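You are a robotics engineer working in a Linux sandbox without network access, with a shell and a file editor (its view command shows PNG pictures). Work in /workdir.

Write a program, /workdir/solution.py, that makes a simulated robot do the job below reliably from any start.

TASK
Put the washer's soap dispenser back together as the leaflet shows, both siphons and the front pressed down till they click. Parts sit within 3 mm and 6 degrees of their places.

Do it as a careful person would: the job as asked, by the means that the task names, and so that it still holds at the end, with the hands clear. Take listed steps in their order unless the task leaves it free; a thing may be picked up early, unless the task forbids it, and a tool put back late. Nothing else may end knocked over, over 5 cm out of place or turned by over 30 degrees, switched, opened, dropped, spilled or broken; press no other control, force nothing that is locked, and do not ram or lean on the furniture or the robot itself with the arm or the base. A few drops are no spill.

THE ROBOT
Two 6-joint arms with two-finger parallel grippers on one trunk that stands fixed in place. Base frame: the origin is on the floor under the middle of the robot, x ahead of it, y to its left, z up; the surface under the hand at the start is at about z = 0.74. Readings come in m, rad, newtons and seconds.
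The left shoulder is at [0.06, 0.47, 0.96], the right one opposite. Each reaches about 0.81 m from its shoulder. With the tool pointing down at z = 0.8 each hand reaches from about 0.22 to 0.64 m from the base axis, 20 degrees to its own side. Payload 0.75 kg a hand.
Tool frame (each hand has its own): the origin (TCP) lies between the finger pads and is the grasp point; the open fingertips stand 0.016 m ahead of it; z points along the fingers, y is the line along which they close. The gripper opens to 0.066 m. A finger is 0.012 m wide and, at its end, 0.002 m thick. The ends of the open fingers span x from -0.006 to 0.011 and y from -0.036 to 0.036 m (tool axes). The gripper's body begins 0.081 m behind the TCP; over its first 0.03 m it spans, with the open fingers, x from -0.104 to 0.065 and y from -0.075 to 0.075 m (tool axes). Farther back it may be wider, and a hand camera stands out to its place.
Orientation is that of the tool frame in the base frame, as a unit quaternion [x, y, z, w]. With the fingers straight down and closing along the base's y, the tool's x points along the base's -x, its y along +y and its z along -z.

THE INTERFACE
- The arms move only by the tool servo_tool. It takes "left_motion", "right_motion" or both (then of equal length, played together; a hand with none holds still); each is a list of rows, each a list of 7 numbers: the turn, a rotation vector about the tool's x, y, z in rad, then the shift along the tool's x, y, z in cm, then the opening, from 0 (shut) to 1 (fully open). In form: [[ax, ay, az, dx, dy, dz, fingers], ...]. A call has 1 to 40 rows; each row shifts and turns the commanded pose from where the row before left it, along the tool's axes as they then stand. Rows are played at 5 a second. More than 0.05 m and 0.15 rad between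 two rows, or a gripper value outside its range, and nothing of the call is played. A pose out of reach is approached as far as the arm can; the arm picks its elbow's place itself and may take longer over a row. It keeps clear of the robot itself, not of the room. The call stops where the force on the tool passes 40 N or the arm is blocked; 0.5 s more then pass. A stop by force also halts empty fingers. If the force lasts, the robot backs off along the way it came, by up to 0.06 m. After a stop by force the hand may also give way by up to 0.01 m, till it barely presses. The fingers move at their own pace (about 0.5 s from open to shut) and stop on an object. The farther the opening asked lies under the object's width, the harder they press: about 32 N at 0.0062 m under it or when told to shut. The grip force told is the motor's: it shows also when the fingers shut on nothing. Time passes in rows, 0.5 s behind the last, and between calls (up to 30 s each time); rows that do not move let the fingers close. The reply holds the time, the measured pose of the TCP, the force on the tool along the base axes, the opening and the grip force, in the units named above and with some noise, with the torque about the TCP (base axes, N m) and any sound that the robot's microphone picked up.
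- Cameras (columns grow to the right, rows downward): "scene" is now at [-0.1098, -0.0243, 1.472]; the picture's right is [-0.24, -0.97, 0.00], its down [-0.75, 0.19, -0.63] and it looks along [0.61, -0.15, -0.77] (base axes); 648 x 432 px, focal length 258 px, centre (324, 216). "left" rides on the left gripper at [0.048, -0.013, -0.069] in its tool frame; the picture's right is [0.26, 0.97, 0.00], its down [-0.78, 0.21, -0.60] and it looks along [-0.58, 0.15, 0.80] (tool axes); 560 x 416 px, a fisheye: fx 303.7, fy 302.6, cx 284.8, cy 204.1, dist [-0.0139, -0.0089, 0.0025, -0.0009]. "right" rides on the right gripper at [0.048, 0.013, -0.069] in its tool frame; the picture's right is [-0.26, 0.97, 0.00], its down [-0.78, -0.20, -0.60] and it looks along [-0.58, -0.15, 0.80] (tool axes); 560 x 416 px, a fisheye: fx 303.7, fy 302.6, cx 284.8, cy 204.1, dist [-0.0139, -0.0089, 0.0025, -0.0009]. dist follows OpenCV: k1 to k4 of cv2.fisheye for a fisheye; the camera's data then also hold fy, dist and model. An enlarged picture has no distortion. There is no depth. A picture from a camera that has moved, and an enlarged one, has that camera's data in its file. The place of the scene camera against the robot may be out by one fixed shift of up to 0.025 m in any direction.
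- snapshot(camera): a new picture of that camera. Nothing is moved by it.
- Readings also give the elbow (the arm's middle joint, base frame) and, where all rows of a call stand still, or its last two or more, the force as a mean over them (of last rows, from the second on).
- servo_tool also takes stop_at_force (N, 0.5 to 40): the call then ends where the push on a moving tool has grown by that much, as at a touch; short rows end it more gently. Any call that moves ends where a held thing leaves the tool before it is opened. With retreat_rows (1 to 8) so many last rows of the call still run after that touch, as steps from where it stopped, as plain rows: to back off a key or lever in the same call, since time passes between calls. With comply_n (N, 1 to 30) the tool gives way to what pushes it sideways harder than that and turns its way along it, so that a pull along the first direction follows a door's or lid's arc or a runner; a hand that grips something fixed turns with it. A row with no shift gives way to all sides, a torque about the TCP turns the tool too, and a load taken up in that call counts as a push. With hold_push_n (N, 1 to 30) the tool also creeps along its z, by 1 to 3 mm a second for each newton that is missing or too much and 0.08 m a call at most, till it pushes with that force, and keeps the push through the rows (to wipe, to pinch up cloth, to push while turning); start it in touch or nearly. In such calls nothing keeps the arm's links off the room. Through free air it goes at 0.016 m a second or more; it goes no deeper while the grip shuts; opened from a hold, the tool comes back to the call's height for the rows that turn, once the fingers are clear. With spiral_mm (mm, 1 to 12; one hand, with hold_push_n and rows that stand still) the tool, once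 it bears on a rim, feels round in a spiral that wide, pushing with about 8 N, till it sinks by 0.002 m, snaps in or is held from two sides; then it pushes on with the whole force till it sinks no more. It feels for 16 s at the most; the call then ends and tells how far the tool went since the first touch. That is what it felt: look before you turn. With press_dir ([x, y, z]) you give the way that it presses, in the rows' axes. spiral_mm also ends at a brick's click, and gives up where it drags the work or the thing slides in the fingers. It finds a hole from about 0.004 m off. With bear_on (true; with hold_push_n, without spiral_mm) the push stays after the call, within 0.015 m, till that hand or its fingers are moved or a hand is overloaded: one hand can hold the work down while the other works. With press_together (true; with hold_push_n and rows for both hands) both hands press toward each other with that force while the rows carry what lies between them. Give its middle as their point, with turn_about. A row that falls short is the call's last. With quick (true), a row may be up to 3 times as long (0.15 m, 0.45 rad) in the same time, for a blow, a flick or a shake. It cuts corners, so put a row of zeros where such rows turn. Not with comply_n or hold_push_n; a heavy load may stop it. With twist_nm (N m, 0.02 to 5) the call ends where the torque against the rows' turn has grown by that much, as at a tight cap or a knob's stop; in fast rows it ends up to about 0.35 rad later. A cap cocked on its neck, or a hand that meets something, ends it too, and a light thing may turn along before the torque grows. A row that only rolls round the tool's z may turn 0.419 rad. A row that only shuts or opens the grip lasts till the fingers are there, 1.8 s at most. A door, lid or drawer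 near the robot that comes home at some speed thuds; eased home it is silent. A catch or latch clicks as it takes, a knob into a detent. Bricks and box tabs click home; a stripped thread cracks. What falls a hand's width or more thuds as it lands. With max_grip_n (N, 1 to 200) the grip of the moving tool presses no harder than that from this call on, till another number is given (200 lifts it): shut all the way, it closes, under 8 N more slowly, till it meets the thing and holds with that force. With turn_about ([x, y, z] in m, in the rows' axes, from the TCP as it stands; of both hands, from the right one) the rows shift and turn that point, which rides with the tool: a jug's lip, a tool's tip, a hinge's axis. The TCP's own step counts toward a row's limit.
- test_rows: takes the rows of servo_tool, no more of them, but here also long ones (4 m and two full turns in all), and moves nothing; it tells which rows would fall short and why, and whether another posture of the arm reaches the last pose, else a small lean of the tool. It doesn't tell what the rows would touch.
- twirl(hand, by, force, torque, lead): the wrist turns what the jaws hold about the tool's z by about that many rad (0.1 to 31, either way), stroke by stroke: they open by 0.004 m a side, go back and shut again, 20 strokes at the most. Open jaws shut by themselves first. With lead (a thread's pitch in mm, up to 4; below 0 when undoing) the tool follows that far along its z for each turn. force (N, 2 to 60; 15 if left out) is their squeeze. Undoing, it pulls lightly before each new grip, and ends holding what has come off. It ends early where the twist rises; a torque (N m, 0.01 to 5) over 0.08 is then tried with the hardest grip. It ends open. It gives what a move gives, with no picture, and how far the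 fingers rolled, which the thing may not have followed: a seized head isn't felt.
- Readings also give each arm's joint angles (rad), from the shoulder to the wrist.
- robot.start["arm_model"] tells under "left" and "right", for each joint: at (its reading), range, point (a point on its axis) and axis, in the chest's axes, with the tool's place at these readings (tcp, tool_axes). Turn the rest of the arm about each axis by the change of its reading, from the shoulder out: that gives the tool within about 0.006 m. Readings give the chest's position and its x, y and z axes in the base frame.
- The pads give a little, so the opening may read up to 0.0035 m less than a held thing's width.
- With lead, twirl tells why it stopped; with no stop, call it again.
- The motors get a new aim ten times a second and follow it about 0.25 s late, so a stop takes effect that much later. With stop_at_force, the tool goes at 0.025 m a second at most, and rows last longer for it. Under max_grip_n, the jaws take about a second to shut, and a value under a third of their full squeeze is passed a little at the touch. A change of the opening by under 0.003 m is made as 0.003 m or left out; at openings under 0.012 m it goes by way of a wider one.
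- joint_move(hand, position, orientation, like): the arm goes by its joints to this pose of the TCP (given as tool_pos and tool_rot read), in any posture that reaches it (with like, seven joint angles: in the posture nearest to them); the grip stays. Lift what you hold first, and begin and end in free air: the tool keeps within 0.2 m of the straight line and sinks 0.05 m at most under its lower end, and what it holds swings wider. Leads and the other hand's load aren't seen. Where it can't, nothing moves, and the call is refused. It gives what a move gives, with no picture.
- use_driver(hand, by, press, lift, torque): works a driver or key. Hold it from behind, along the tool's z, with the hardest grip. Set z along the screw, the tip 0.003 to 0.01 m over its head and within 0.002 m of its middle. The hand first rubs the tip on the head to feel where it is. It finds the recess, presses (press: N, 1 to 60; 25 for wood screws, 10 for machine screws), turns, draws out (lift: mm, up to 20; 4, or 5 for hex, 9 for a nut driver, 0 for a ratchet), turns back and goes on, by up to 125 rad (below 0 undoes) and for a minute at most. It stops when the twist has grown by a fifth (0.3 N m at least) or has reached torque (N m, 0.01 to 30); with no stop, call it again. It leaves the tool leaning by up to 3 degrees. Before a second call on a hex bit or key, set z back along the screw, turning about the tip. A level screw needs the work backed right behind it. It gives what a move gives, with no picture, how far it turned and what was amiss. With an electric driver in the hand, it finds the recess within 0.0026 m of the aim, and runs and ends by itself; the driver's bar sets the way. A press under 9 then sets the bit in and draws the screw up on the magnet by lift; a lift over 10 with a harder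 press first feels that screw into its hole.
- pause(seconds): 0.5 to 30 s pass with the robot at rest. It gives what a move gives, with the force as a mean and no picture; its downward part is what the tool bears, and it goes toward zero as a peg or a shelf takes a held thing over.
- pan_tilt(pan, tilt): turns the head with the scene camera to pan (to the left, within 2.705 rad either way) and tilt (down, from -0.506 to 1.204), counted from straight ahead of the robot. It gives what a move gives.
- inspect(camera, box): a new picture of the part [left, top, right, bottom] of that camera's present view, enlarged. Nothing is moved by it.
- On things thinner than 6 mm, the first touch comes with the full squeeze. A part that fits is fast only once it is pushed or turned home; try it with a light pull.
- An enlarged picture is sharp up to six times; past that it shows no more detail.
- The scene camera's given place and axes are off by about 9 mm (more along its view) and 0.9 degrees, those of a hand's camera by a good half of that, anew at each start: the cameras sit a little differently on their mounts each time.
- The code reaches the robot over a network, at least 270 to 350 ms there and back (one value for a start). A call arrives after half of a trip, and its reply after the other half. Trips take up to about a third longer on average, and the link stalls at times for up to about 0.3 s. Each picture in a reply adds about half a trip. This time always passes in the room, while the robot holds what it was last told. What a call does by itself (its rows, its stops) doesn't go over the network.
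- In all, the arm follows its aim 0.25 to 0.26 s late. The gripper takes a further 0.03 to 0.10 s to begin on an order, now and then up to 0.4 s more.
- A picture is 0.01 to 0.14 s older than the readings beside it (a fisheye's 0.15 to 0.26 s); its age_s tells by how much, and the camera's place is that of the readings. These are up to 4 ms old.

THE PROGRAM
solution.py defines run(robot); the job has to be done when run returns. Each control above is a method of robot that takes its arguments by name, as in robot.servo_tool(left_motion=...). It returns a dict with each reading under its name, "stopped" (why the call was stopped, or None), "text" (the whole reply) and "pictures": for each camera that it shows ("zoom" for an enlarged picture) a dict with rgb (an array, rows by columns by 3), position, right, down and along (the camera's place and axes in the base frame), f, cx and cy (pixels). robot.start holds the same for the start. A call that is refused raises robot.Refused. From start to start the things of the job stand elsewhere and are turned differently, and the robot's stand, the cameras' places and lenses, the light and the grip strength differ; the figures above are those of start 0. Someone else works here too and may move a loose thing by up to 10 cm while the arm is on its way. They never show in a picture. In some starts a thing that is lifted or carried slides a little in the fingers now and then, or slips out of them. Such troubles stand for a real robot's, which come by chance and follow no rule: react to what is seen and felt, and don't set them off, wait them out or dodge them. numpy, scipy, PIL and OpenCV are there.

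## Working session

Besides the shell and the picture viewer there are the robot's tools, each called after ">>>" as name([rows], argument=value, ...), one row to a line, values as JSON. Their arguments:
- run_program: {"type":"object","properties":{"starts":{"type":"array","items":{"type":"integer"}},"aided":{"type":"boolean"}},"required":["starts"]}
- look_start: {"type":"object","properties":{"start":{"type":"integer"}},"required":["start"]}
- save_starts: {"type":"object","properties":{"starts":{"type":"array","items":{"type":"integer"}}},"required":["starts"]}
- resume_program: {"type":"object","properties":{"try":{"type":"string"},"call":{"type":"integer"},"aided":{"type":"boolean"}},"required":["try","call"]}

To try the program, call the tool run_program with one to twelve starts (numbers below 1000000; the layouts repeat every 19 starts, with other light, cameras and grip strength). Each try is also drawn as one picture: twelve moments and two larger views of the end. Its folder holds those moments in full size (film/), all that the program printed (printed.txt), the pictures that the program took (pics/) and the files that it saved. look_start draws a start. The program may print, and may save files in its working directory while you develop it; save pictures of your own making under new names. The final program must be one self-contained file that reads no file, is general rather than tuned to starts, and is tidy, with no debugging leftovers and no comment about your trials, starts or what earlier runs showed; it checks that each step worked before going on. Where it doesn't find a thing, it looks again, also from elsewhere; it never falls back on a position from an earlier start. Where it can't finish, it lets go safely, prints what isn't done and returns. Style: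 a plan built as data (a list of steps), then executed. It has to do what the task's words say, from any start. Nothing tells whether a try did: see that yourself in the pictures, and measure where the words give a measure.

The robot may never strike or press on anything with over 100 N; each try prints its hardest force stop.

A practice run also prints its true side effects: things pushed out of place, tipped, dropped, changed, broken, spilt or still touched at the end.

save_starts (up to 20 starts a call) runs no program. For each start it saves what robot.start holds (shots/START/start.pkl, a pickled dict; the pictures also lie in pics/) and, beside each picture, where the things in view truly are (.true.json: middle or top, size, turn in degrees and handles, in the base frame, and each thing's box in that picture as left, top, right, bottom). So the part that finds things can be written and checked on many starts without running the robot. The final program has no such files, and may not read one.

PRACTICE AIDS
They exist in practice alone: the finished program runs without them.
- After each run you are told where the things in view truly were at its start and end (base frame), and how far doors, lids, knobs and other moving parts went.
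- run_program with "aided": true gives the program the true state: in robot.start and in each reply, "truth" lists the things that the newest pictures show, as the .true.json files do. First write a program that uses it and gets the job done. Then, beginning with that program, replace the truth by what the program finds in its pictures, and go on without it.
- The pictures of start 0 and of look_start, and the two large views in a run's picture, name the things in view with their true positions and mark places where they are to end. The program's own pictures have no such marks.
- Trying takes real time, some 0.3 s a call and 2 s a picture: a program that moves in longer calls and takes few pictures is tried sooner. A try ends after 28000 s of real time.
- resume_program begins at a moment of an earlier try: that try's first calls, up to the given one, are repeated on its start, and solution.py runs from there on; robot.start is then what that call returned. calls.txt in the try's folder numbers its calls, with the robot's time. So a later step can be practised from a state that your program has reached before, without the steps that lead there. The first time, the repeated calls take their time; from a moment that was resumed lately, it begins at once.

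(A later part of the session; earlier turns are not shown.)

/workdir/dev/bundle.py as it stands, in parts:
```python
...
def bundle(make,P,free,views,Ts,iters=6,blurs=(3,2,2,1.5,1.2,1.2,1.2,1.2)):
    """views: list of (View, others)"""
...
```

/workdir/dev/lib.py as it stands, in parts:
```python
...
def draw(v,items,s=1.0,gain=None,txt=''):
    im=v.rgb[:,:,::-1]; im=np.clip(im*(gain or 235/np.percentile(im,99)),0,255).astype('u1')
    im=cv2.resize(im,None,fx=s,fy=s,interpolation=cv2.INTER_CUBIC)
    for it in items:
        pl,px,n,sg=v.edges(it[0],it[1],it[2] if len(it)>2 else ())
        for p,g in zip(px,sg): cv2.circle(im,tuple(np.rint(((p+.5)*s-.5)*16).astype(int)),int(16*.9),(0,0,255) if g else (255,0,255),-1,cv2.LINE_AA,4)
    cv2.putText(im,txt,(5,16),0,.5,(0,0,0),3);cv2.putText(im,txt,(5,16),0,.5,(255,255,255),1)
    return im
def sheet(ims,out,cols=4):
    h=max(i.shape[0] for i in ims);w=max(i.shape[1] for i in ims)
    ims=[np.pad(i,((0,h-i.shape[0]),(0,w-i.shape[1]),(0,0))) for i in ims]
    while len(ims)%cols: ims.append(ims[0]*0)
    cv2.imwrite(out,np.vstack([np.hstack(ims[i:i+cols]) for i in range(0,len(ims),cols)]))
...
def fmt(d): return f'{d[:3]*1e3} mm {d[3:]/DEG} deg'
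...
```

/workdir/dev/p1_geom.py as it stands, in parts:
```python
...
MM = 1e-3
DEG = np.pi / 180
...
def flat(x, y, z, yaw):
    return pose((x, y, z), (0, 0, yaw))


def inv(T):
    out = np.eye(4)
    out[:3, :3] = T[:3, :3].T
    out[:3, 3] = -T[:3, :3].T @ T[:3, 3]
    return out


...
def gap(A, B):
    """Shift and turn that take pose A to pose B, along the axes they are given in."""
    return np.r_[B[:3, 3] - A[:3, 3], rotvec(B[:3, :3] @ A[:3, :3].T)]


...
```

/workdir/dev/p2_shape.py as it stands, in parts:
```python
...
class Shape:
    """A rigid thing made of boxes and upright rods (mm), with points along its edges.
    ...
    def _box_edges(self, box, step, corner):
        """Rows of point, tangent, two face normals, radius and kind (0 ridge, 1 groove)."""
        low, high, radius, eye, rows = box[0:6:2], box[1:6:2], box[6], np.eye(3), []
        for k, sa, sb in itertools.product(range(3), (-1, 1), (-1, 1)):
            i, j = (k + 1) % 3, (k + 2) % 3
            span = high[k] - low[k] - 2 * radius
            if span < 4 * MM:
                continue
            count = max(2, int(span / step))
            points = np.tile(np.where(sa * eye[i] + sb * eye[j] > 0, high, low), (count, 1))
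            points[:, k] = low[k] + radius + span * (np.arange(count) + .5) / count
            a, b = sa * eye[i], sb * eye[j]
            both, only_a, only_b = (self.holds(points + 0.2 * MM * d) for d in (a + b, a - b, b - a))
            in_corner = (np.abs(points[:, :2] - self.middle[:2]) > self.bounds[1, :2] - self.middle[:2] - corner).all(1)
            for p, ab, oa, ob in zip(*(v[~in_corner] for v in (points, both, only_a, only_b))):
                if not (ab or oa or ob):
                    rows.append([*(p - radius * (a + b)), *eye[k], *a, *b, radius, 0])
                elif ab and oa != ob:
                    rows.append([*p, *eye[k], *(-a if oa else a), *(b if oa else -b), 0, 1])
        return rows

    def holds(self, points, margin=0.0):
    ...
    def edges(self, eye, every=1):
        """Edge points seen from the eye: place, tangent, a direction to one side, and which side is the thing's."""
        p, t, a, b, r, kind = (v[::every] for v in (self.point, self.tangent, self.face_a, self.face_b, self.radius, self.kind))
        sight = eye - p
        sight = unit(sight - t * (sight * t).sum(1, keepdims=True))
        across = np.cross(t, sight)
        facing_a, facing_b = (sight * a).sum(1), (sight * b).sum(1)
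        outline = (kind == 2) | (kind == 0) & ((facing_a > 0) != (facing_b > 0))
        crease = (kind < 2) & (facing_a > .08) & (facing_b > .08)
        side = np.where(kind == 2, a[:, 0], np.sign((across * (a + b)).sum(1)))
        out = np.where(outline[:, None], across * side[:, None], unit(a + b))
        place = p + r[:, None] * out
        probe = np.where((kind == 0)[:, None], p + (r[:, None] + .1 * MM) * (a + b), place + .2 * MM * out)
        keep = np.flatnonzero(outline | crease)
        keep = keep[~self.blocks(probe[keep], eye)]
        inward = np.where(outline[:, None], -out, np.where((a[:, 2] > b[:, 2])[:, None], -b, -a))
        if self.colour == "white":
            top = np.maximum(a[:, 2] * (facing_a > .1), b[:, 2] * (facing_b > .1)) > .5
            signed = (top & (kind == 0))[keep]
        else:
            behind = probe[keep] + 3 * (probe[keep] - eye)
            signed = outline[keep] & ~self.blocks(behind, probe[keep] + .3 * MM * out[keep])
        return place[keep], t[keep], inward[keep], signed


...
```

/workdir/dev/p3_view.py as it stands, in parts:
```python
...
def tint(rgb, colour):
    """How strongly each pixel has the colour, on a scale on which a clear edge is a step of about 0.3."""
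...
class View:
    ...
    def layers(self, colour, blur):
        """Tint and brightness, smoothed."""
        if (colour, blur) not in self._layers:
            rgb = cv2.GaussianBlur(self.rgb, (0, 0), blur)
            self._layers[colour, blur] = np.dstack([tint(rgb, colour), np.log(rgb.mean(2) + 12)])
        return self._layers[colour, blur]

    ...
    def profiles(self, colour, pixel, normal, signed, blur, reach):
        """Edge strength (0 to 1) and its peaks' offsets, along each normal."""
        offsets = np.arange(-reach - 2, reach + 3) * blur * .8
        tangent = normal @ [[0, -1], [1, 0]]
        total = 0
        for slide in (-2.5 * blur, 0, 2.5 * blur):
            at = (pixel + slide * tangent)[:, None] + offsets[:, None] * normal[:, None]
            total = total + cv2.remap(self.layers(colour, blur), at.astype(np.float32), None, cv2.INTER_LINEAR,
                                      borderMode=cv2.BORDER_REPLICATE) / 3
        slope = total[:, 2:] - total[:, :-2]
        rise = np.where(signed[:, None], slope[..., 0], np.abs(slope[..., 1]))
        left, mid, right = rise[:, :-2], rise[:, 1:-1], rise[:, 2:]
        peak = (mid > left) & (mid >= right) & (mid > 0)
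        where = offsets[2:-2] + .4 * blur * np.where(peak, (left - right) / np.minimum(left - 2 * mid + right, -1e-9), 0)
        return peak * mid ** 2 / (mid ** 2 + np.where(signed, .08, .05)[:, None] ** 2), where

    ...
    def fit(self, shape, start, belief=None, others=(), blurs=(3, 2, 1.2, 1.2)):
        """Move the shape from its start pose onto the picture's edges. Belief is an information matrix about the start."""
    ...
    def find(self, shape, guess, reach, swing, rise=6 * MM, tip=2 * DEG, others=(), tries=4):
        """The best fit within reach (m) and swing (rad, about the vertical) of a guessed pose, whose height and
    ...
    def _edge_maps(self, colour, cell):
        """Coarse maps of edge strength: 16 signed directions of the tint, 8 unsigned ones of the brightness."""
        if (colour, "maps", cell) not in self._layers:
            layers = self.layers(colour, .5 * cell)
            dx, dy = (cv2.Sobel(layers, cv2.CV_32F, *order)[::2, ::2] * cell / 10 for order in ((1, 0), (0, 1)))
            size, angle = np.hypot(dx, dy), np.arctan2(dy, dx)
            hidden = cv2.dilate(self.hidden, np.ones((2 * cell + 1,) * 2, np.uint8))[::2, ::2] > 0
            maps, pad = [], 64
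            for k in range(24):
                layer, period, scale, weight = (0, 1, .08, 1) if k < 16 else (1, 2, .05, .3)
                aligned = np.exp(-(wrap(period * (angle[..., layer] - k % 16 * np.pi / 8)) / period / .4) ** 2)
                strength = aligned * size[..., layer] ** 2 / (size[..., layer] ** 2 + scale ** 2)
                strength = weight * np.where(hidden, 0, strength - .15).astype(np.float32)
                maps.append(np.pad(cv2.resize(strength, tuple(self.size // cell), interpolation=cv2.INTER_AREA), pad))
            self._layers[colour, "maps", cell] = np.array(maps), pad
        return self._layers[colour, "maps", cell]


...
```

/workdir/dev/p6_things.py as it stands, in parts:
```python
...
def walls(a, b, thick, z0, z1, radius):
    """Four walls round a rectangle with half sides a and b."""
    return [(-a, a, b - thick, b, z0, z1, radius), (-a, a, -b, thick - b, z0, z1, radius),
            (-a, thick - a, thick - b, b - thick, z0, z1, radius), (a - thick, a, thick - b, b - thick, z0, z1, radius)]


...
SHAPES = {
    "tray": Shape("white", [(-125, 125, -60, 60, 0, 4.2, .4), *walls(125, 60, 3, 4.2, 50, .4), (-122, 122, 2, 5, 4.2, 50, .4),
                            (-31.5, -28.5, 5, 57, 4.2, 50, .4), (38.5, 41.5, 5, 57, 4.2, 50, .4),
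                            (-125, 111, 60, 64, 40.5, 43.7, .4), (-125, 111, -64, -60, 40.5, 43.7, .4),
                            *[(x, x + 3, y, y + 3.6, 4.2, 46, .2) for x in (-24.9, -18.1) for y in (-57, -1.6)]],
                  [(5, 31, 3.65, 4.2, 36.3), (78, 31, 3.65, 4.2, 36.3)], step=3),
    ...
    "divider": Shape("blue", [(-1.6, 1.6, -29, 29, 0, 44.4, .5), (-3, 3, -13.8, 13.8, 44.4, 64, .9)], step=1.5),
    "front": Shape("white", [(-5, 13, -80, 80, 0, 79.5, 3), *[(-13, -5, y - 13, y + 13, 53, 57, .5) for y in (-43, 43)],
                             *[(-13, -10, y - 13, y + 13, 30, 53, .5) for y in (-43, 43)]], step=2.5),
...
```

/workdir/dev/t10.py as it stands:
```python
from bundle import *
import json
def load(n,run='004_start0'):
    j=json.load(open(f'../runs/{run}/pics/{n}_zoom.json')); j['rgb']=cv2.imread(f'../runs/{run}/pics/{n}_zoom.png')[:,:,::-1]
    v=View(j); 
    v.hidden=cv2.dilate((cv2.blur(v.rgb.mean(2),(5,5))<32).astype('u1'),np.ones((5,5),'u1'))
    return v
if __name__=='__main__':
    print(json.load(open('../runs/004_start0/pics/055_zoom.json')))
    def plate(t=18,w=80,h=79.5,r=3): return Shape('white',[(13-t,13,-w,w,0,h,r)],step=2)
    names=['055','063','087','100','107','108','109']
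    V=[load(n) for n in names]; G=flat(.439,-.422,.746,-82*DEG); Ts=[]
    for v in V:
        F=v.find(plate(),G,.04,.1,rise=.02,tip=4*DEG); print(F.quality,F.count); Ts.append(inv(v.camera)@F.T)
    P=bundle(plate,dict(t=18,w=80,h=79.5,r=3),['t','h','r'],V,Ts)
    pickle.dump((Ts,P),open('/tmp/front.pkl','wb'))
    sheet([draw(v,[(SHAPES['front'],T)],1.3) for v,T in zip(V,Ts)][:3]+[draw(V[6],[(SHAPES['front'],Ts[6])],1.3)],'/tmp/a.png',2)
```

View /tmp/a.png

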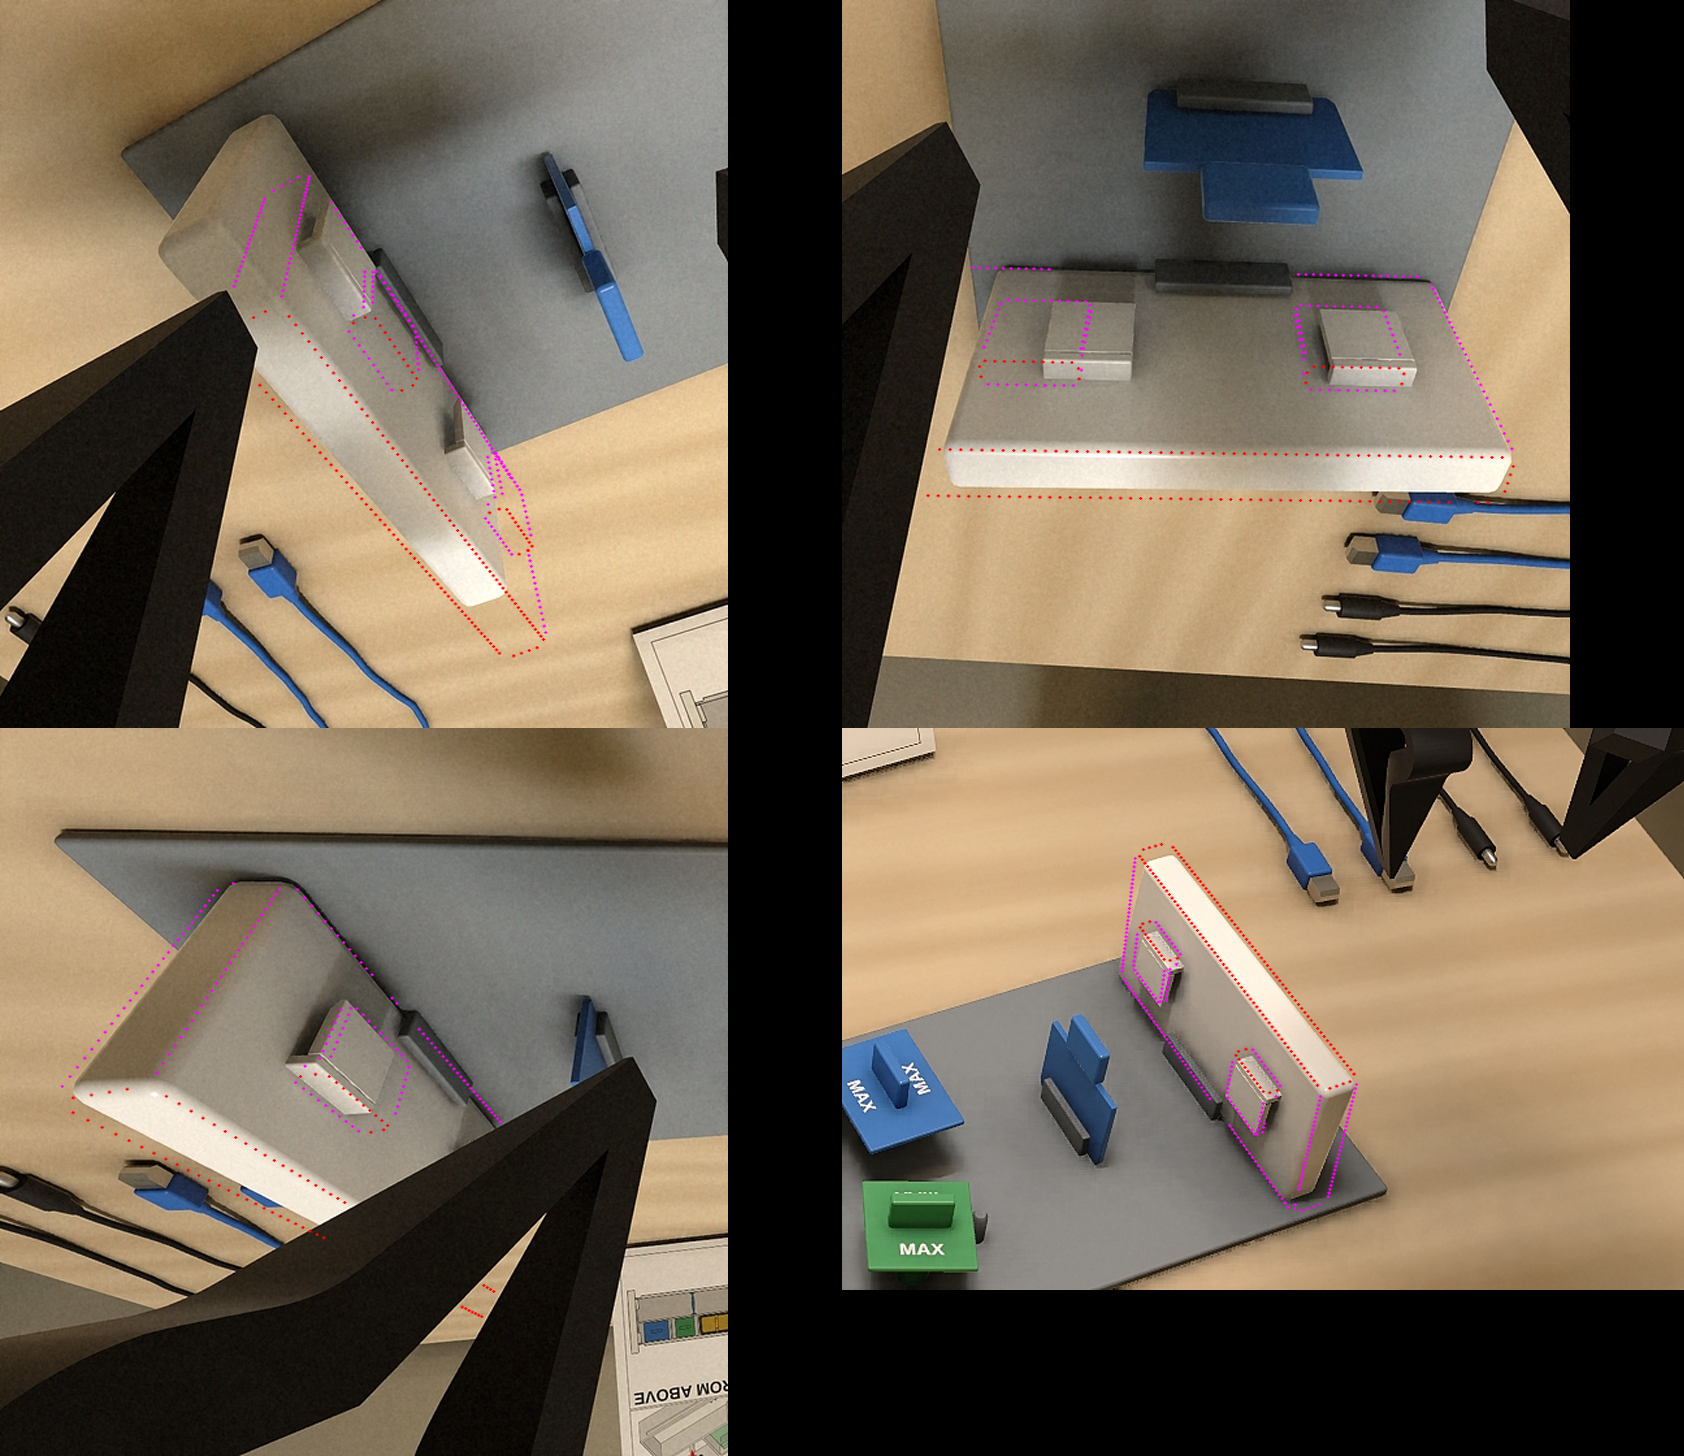

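```bash
cd /workdir/dev; python3 - <<'E'
import re
s=open('p3_view.py').read()
s=s.replace('''        """Tint and brightness, smoothed."""
        if (colour, blur) not in self._layers:
            rgb = cv2.GaussianBlur(self.rgb, (0, 0), blur)
            self._layers[colour, blur] = np.dstack([tint(rgb, colour), np.log(rgb.mean(2) + 12)])
''','''        """Tint, brightness and blueness, smoothed."""
        if (colour, blur) not in self._layers:
            rgb = cv2.GaussianBlur(self.rgb, (0, 0), blur)
            self._layers[colour, blur] = np.dstack([tint(rgb, colour), np.log(rgb.mean(2) + 12), 2.5 * tint(rgb, "blue")])
''')
s=s.replace("np.abs(slope[..., 1]))","np.hypot(slope[..., 1], slope[..., 2]))")
s=s.replace('''            size, angle = np.hypot(dx, dy), np.arctan2(dy, dx)
''','''            size, angle = np.hypot(dx, dy), np.arctan2(dy, dx)
            bluer = size[..., 2] > size[..., 1]
            size[bluer, 1], angle[bluer, 1] = size[bluer, 2], angle[bluer, 2]
''')
open('p3_view.py','w').write(s)
s=open('p2_shape.py').read()
s=s.replace("crease = (kind < 2) & (facing_a > .08) & (facing_b > .08)","crease = (kind < 2) & (facing_a > .08) & (facing_b > .08) & (r < 2 * MM)")
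s=s.replace('''        else:
            behind = probe''','''        elif self.colour == "grey":
            signed = np.zeros(len(keep), bool)
        else:
            behind = probe''')
open('p2_shape.py','w').write(s)
E
cat > t11.py <<'E'
from t10 import *
def front(t=18,w=80,h=79.5,r=3,yc=38,hw=12,zt=53,zb=3,g=8,zl=30,lt=2.5):
    x=13-t
    return Shape('grey',[(x,13,-w,w,0,h,r),*[(x-g,x,y-hw,y+hw,zt-zb,zt,.4) for y in(-yc,yc)],*[(x-g,x-g+lt,y-hw,y+hw,zl,zt-zb,.4) for y in(-yc,yc)]],step=1.5)
names=['055','063','087','100','107','108','109']
V=[load(n) for n in names]; G=flat(.439,-.422,.746,-82*DEG); Ts=[]
for v in V:
    F=v.find(front(),G,.04,.1,rise=.02,tip=4*DEG,tries=10); print(F.quality,F.count,fmt(gap(G,F.T))); Ts.append(inv(v.camera)@F.T)
P=dict(t=18,w=80,h=79.5,r=3,yc=38,hw=12,zt=53,zb=3,g=8,zl=30,lt=2.5)
P=bundle(front,P,['t','h','r','yc','hw','zt','g','zl'],V,Ts,iters=8)
pickle.dump((Ts,P),open('/tmp/front.pkl','wb'))
S=front(**P)
sheet([draw(V[i],[(S,Ts[i])],1.3) for i in (0,1,2,6)],'/tmp/a.png',2)
E
python3 t11.py
```

```text
0.6079278149170904 457 [-1.86 -3.13  5.08] mm [-2.85  0.86  3.  ] deg
0.6222430062767275 422 [ 7.2  -4.27  9.69] mm [-1.46  1.09  2.78] deg
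0.5947888973703653 284 [ 5.54 -2.95  7.77] mm [-3.16  0.04  2.82] deg
0.9391880637579973 130 [-11.02  -4.56   0.84] mm [-1.15  1.39  2.89] deg
0.6674159386260917 394 [  4.09  15.34 -11.74] mm [-0.34 -2.12  1.27] deg
0.6777511227805003 459 [ 17.41   8.77 -25.56] mm [ 0.44  0.02 -0.13] deg
0.6755374833229907 461 [ 17.24   8.89 -25.32] mm [ 0.42  0.03 -0.13] deg
q 0.792 t=17.85(0.38) h=81.31(0.61) r=3.25(0.76) yc=43.28(0.17) hw=13.33(0.10) zt=54.79(0.60) g=8.09(0.17) zl=28.48(0.53)
```

View /tmp/a.png

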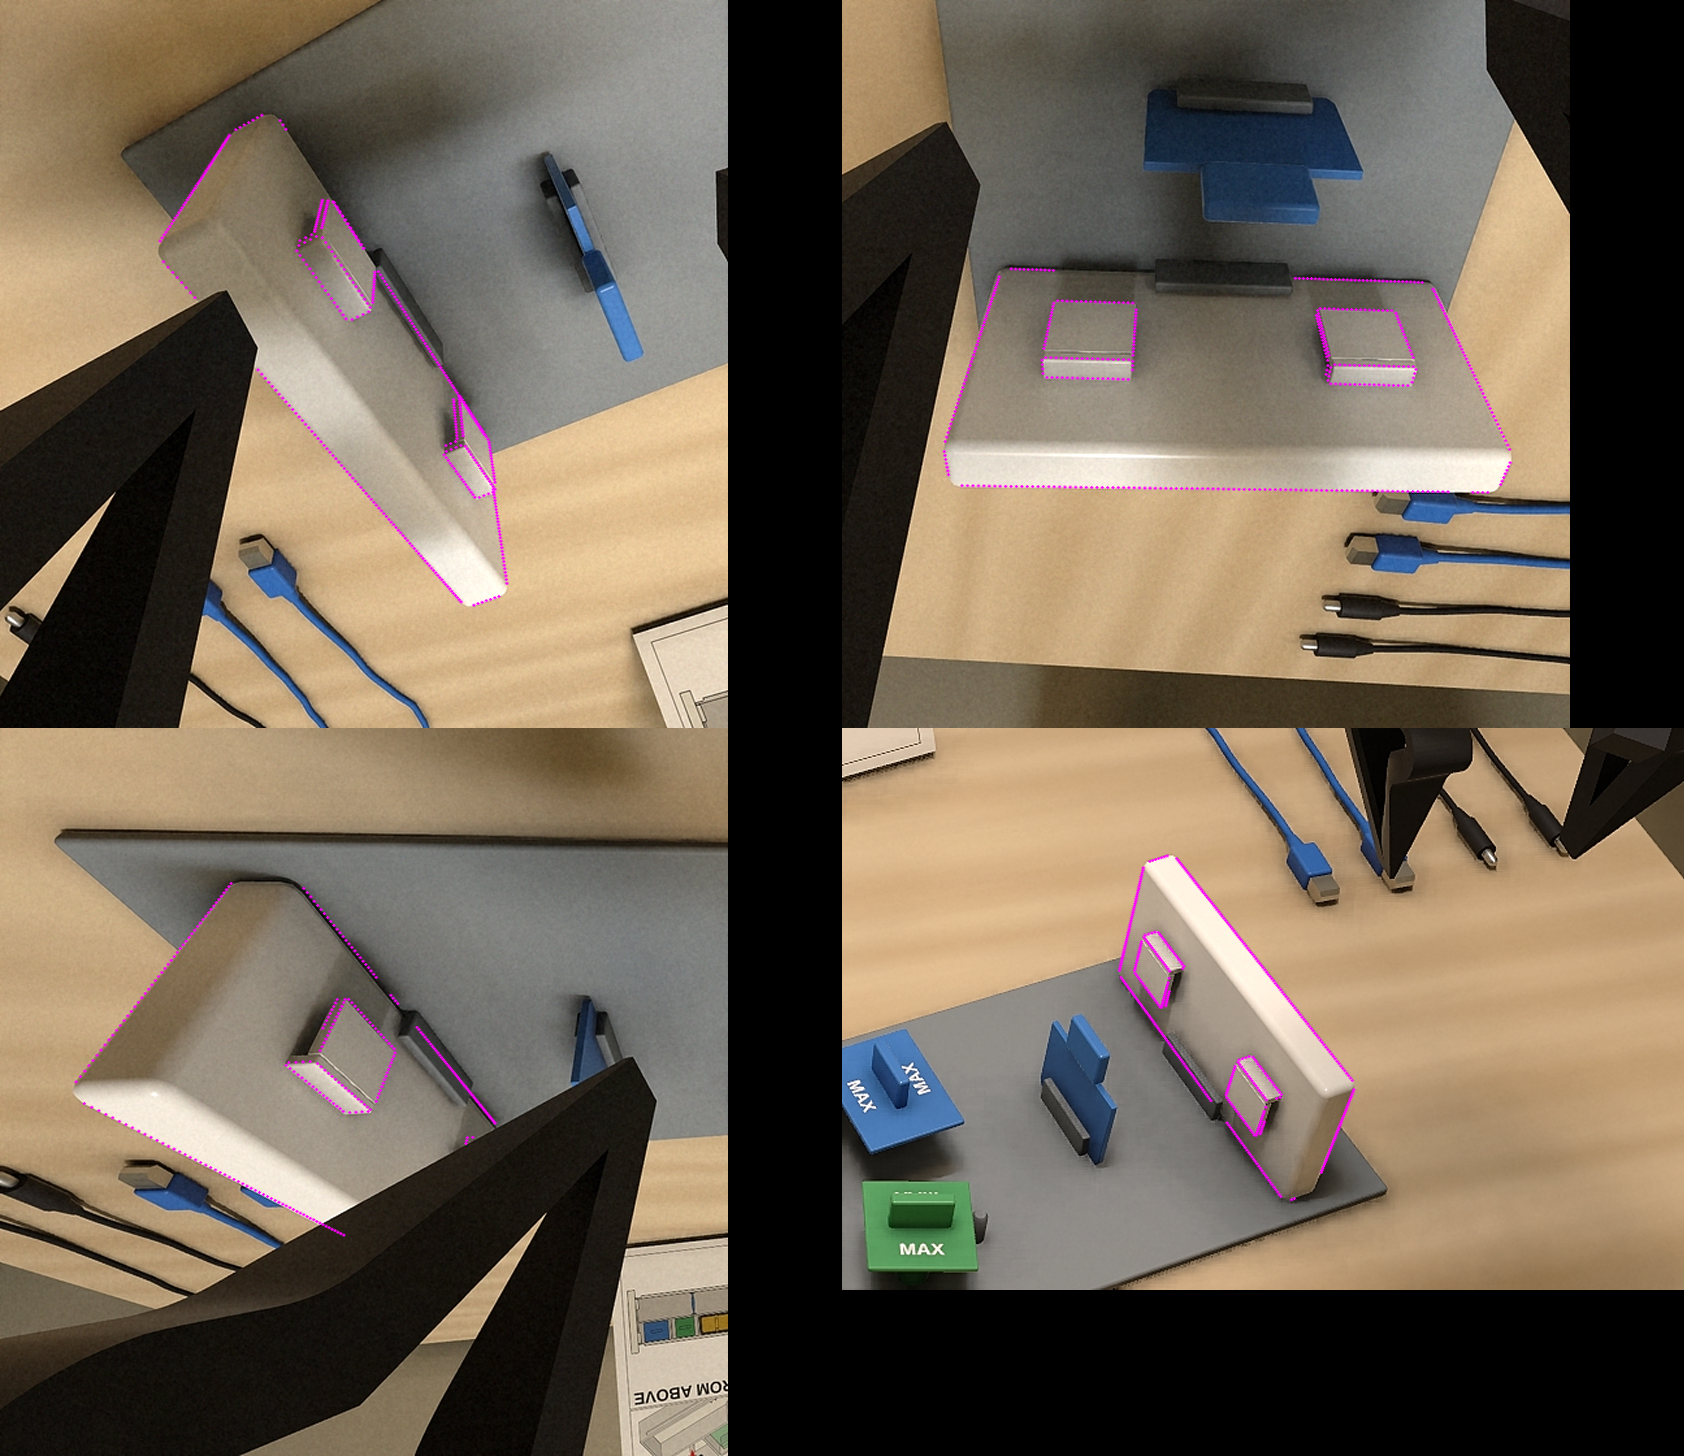

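```bash
cd /workdir/dev; python3 - <<'E'
s=open('p6_things.py').read()
i=s.index('    "front": Shape(')
s=s[:i]+'''    "front": Shape("grey", [(-5, 13, -80, 80, 0, 80, 3.2), *[(-13, -5, y - 13.2, y + 13.2, 50.5, 53.7, .4) for y in (-43.1, 43.1)],
                            *[(-13, -10.4, y - 13.2, y + 13.2, 27.6, 50.5, .4) for y in (-43.1, 43.1)]]),
}
'''
open('p6_things.py','w').write(s)
E
cat > t12.py <<'E'
from t10 import *
names=['044','068','076','092','106','107']
V=[load(n) for n in names]; G=flat(.448,-.154,.746,-97*DEG); Ts=[]; S=SHAPES['insert']
for v in V:
    F=v.find(S,G,.04,.1,rise=.02,tip=4*DEG,tries=10); print(F.quality,F.count,fmt(gap(G,F.T))); Ts.append(inv(v.camera)@F.T)
sheet([draw(V[i],[(S,Ts[i])],1.4) for i in (0,1,2,3)],'/tmp/a.png',2)
E
python3 t12.py; python3 t9.py | grep -E "front|board|tray"; cp /tmp/a.png /tmp/b.png; python3 t12.py >/dev/null
```

```text
0.6837280405268131 296 [-1.17 -6.02 -0.32] mm [-3.58  0.18  2.8 ] deg
0.8325893372282408 256 [ 4.35 -7.03  2.6 ] mm [-2.87  0.    2.73] deg
0.49523798761329696 338 [16.96 -8.85 -0.56] mm [ 1.91 -2.89  5.3 ] deg
0.7947326456041122 303 [ -9.39 -10.63  -4.34] mm [-2.7   0.01  3.05] deg
0.6112690463201985 423 [ 25.78   8.72 -35.2 ] mm [1.61 2.14 0.74] deg
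0.5865525723716261 423 [ 18.87   9.34 -26.47] mm [1.08 2.21 0.33] deg
0 tray             q0.80 n1187 [11. 11. -0.] 0.4 0.8s
0 board            q0.82 n 405 [ 11.  11. -11.] -0.3 0.2s
0 front            q0.79 n 387 [10. 13. -3.] -0.5 0.4s
2 tray             q0.89 n1441 [-2.  2. -0.] 0.0 0.8s
2 board            q0.74 n 274 [-6.  2. -5.] 0.1 0.1s
2 front            q0.77 n 378 [-2.  2. -0.] 0.4 0.4s
6 tray             q0.83 n1508 [ 5.  1. -0.] -1.0 0.9s
6 board            q0.81 n 405 [ -1.   1. -12.] -1.2 0.1s
6 front            q0.74 n 388 [-5.  3. -2.] -1.3 0.4s
7 tray             q0.77 n1503 [-15.  -5.  -0.] -0.5 0.8s
7 board            q0.81 n 359 [-14.  -6. -10.] -0.1 0.1s
7 front            q0.76 n 388 [-14.  -6.   0.] -0.0 0.4s
10 tray             q0.84 n1500 [-13.  -9.  -0.] 0.9 0.9s
10 board            q0.80 n 405 [  3. -10. -13.] 1.4 0.1s
10 front            q0.76 n 388 [  3. -13.   2.] 1.3 0.6s
14 tray             q0.80 n1436 [ 25. -12.  -0.] -0.8 0.9s
14 board            q0.73 n 361 [ 22. -13.  -9.] -0.6 0.2s
14 front            q0.79 n 388 [ 20. -13.   2.] -0.7 0.4s
```

View /tmp/a.png

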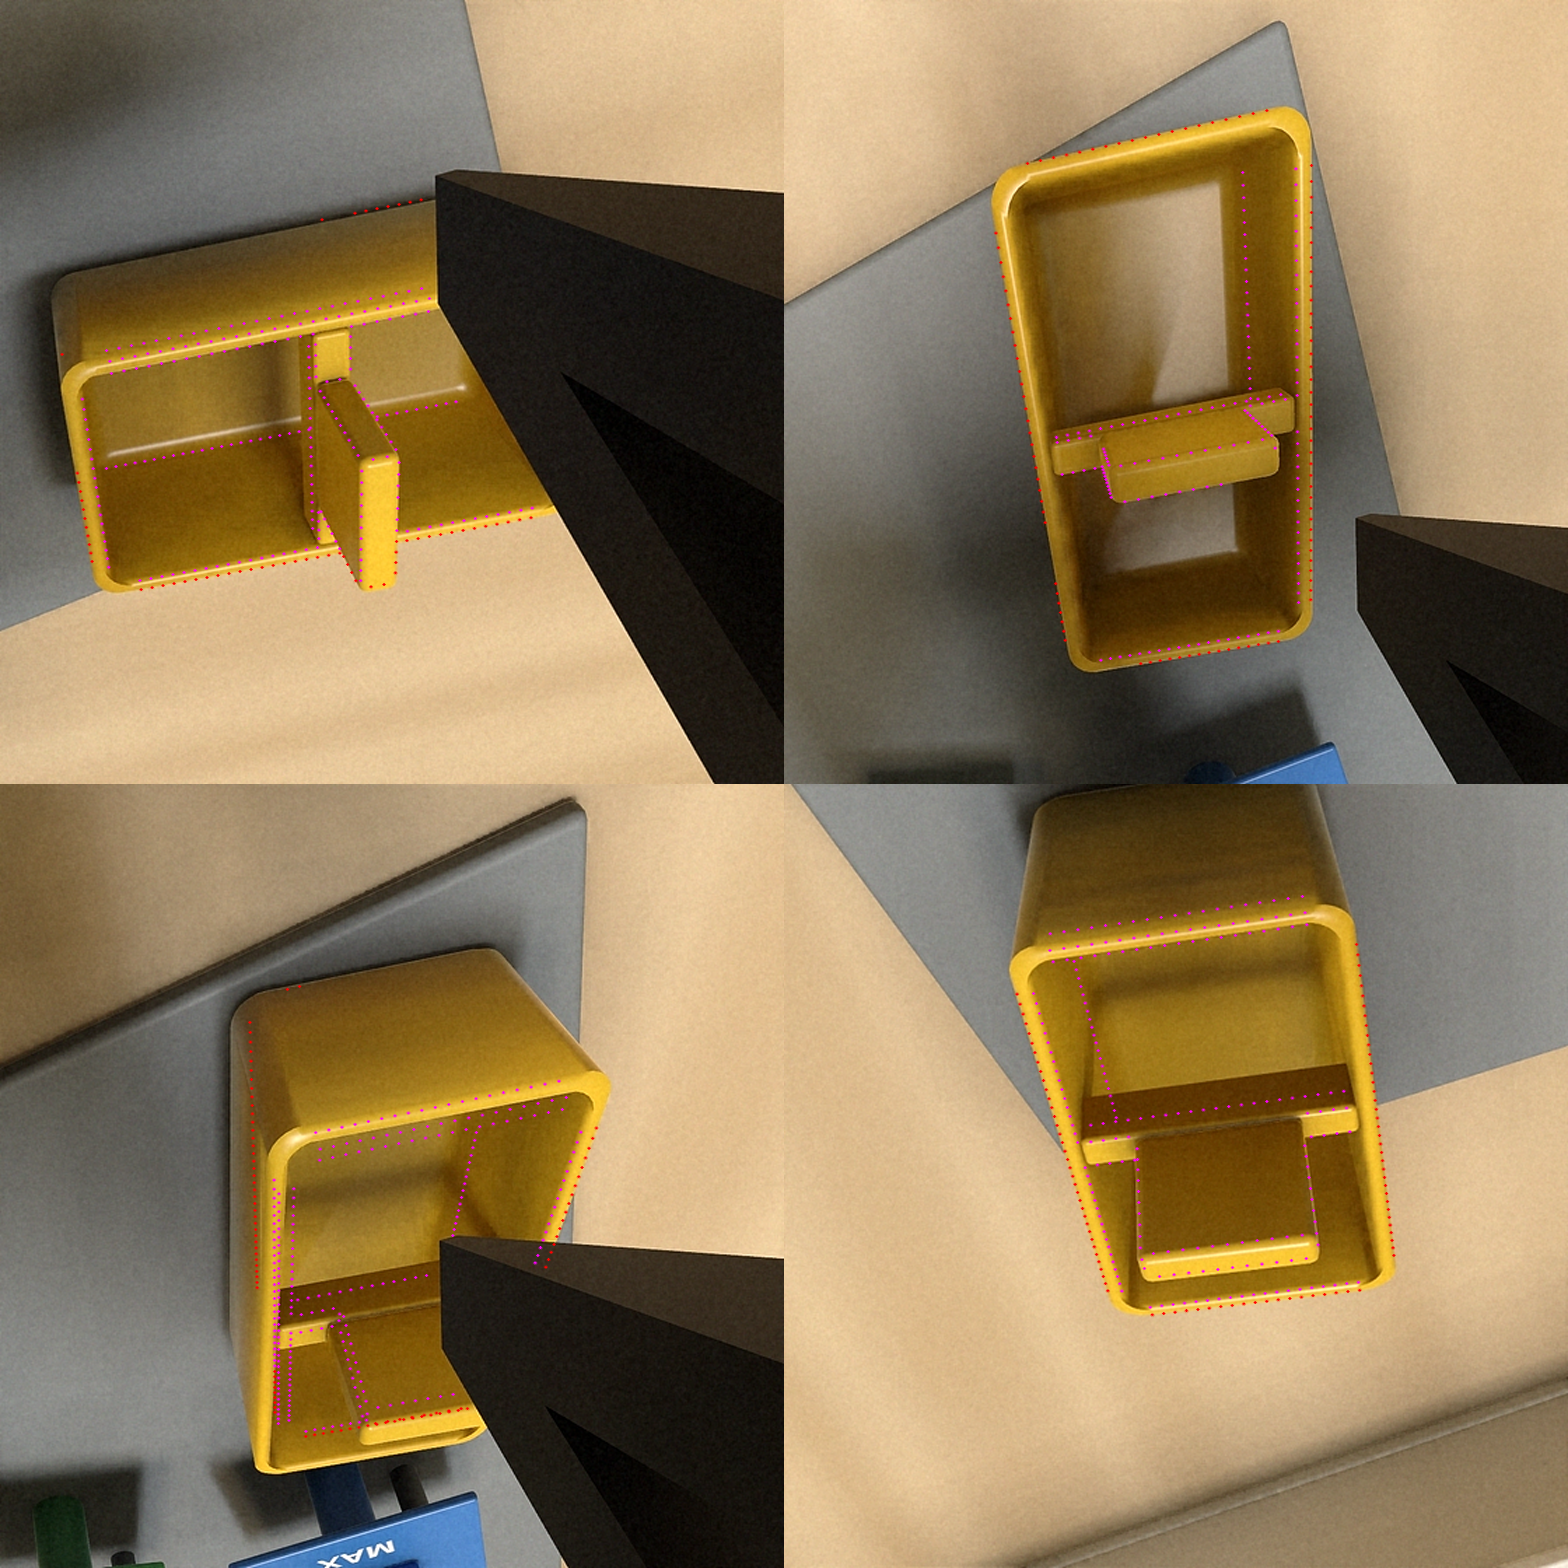

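```bash
cd /workdir/dev; python3 - <<'E'
s=open('p2_shape.py').read()
old=s[s.index("            in_corner = "):s.index("        return rows\n")]
new='''            inset = (self.bounds[1] - self.middle - np.abs(points - self.middle))[:, :2].max(1)
            if corner and k == 2 and inset[0] < 1e-6:
                rows += [[*(p - corner * (a + b)), *eye[k], *a, *b, corner, 0] for p in points]
            for p, ab, oa, ob in zip(*(v[inset >= corner - 1e-6] for v in (points, both, only_a, only_b))):
                if not (ab or oa or ob):
                    rows.append([*(p - radius * (a + b)), *eye[k], *a, *b, radius, 0])
                elif ab and oa != ob:
                    rows.append([*p, *eye[k], *(-a if oa else a), *(b if oa else -b), 0, 1])
'''
s=s.replace(old,new)
open('p2_shape.py','w').write(s)
E
cat > t12.py <<'E'
from t10 import *
names=['044','068','076','092','106','107']
def ins(a=43.5,b=24.5,t=2.7,z0=2,zf=3.5,h=41,zb=32,c=5.5,tw=12.8,tt=3,H=64,r=.9,hb=41):
    return Shape('yellow',[(-a,a,-b,b,z0,zf,.5),*walls(a,b,t,zf,h,r),(-3,3,t-b,b-t,zb,hb,.8),(-tt,tt,-tw,tw,hb,H,.9)],corner=c,step=1.5)
P=dict(a=43.5,b=24.5,t=2.7,z0=2,zf=3.5,h=41,zb=32,c=5.5,tw=12.8,tt=3,H=64,r=.9,hb=41)
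V=[load(n) for n in names]; G=flat(.448,-.154,.746,-97*DEG); Ts=[]; S=ins(**P)
for v in V:
    F=v.find(S,G,.04,.1,rise=.02,tip=4*DEG,tries=10); print(F.quality,F.count,fmt(gap(G,F.T))); Ts.append(inv(v.camera)@F.T)
P=bundle(ins,P,['b','t','z0','h','zb','c','tw','hb'],V,Ts,iters=8); S=ins(**P)
for v,T in zip(V,Ts): F=v.fit(S,T); print(F.quality,F.count,fmt(gap(G,v.camera@F.T)))
sheet([draw(V[i],[(S,Ts[i])],1.1) for i in range(6)],'/tmp/a.png',3)
E
python3 t12.py
```

```text
0.5992435743366041 382 [-5.01 -5.01  3.39] mm [-1.57  1.83  4.24] deg
0.8548945067260845 347 [ 4.34 -7.05  2.63] mm [-2.9   0.02  2.76] deg
0.38970919527746944 475 [17.35 -9.4  -1.59] mm [-0.1  -2.68  3.33] deg
0.7405545824152934 407 [-10.43 -10.84  -3.98] mm [-2.56  1.53  3.05] deg
0.6807167055851228 554 [ 41.71   5.79 -54.77] mm [2.12 1.42 1.18] deg
0.6843715981738068 553 [ 43.77   5.43 -57.45] mm [2.42 1.34 1.45] deg
q 0.697 b=24.51(0.06) t=0.47(0.06) z0=5.53(1.50) h=40.12(0.13) zb=30.25(0.20) c=7.94(0.37) tw=12.98(0.08) hb=39.90(0.18)
0.6777158206415803 317 [ 2.35 -2.26 -7.2 ] mm [-1.11  3.42  4.61] deg
0.7907991109807685 309 [ 4.48 -7.2   3.34] mm [-3.2  -0.14  2.74] deg
0.4482025032163898 402 [16.73 -9.45 -0.4 ] mm [ 1.25 -2.55  3.33] deg
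0.7099474536271401 376 [-10.02 -12.3   -3.35] mm [-4.62  1.08  2.85] deg
0.7889421952404395 485 [ 40.1    6.   -53.45] mm [ 2.08 -0.02  1.33] deg
0.7803022149666945 485 [ 40.8    5.91 -54.24] mm [ 2.21 -0.14  1.39] deg
```

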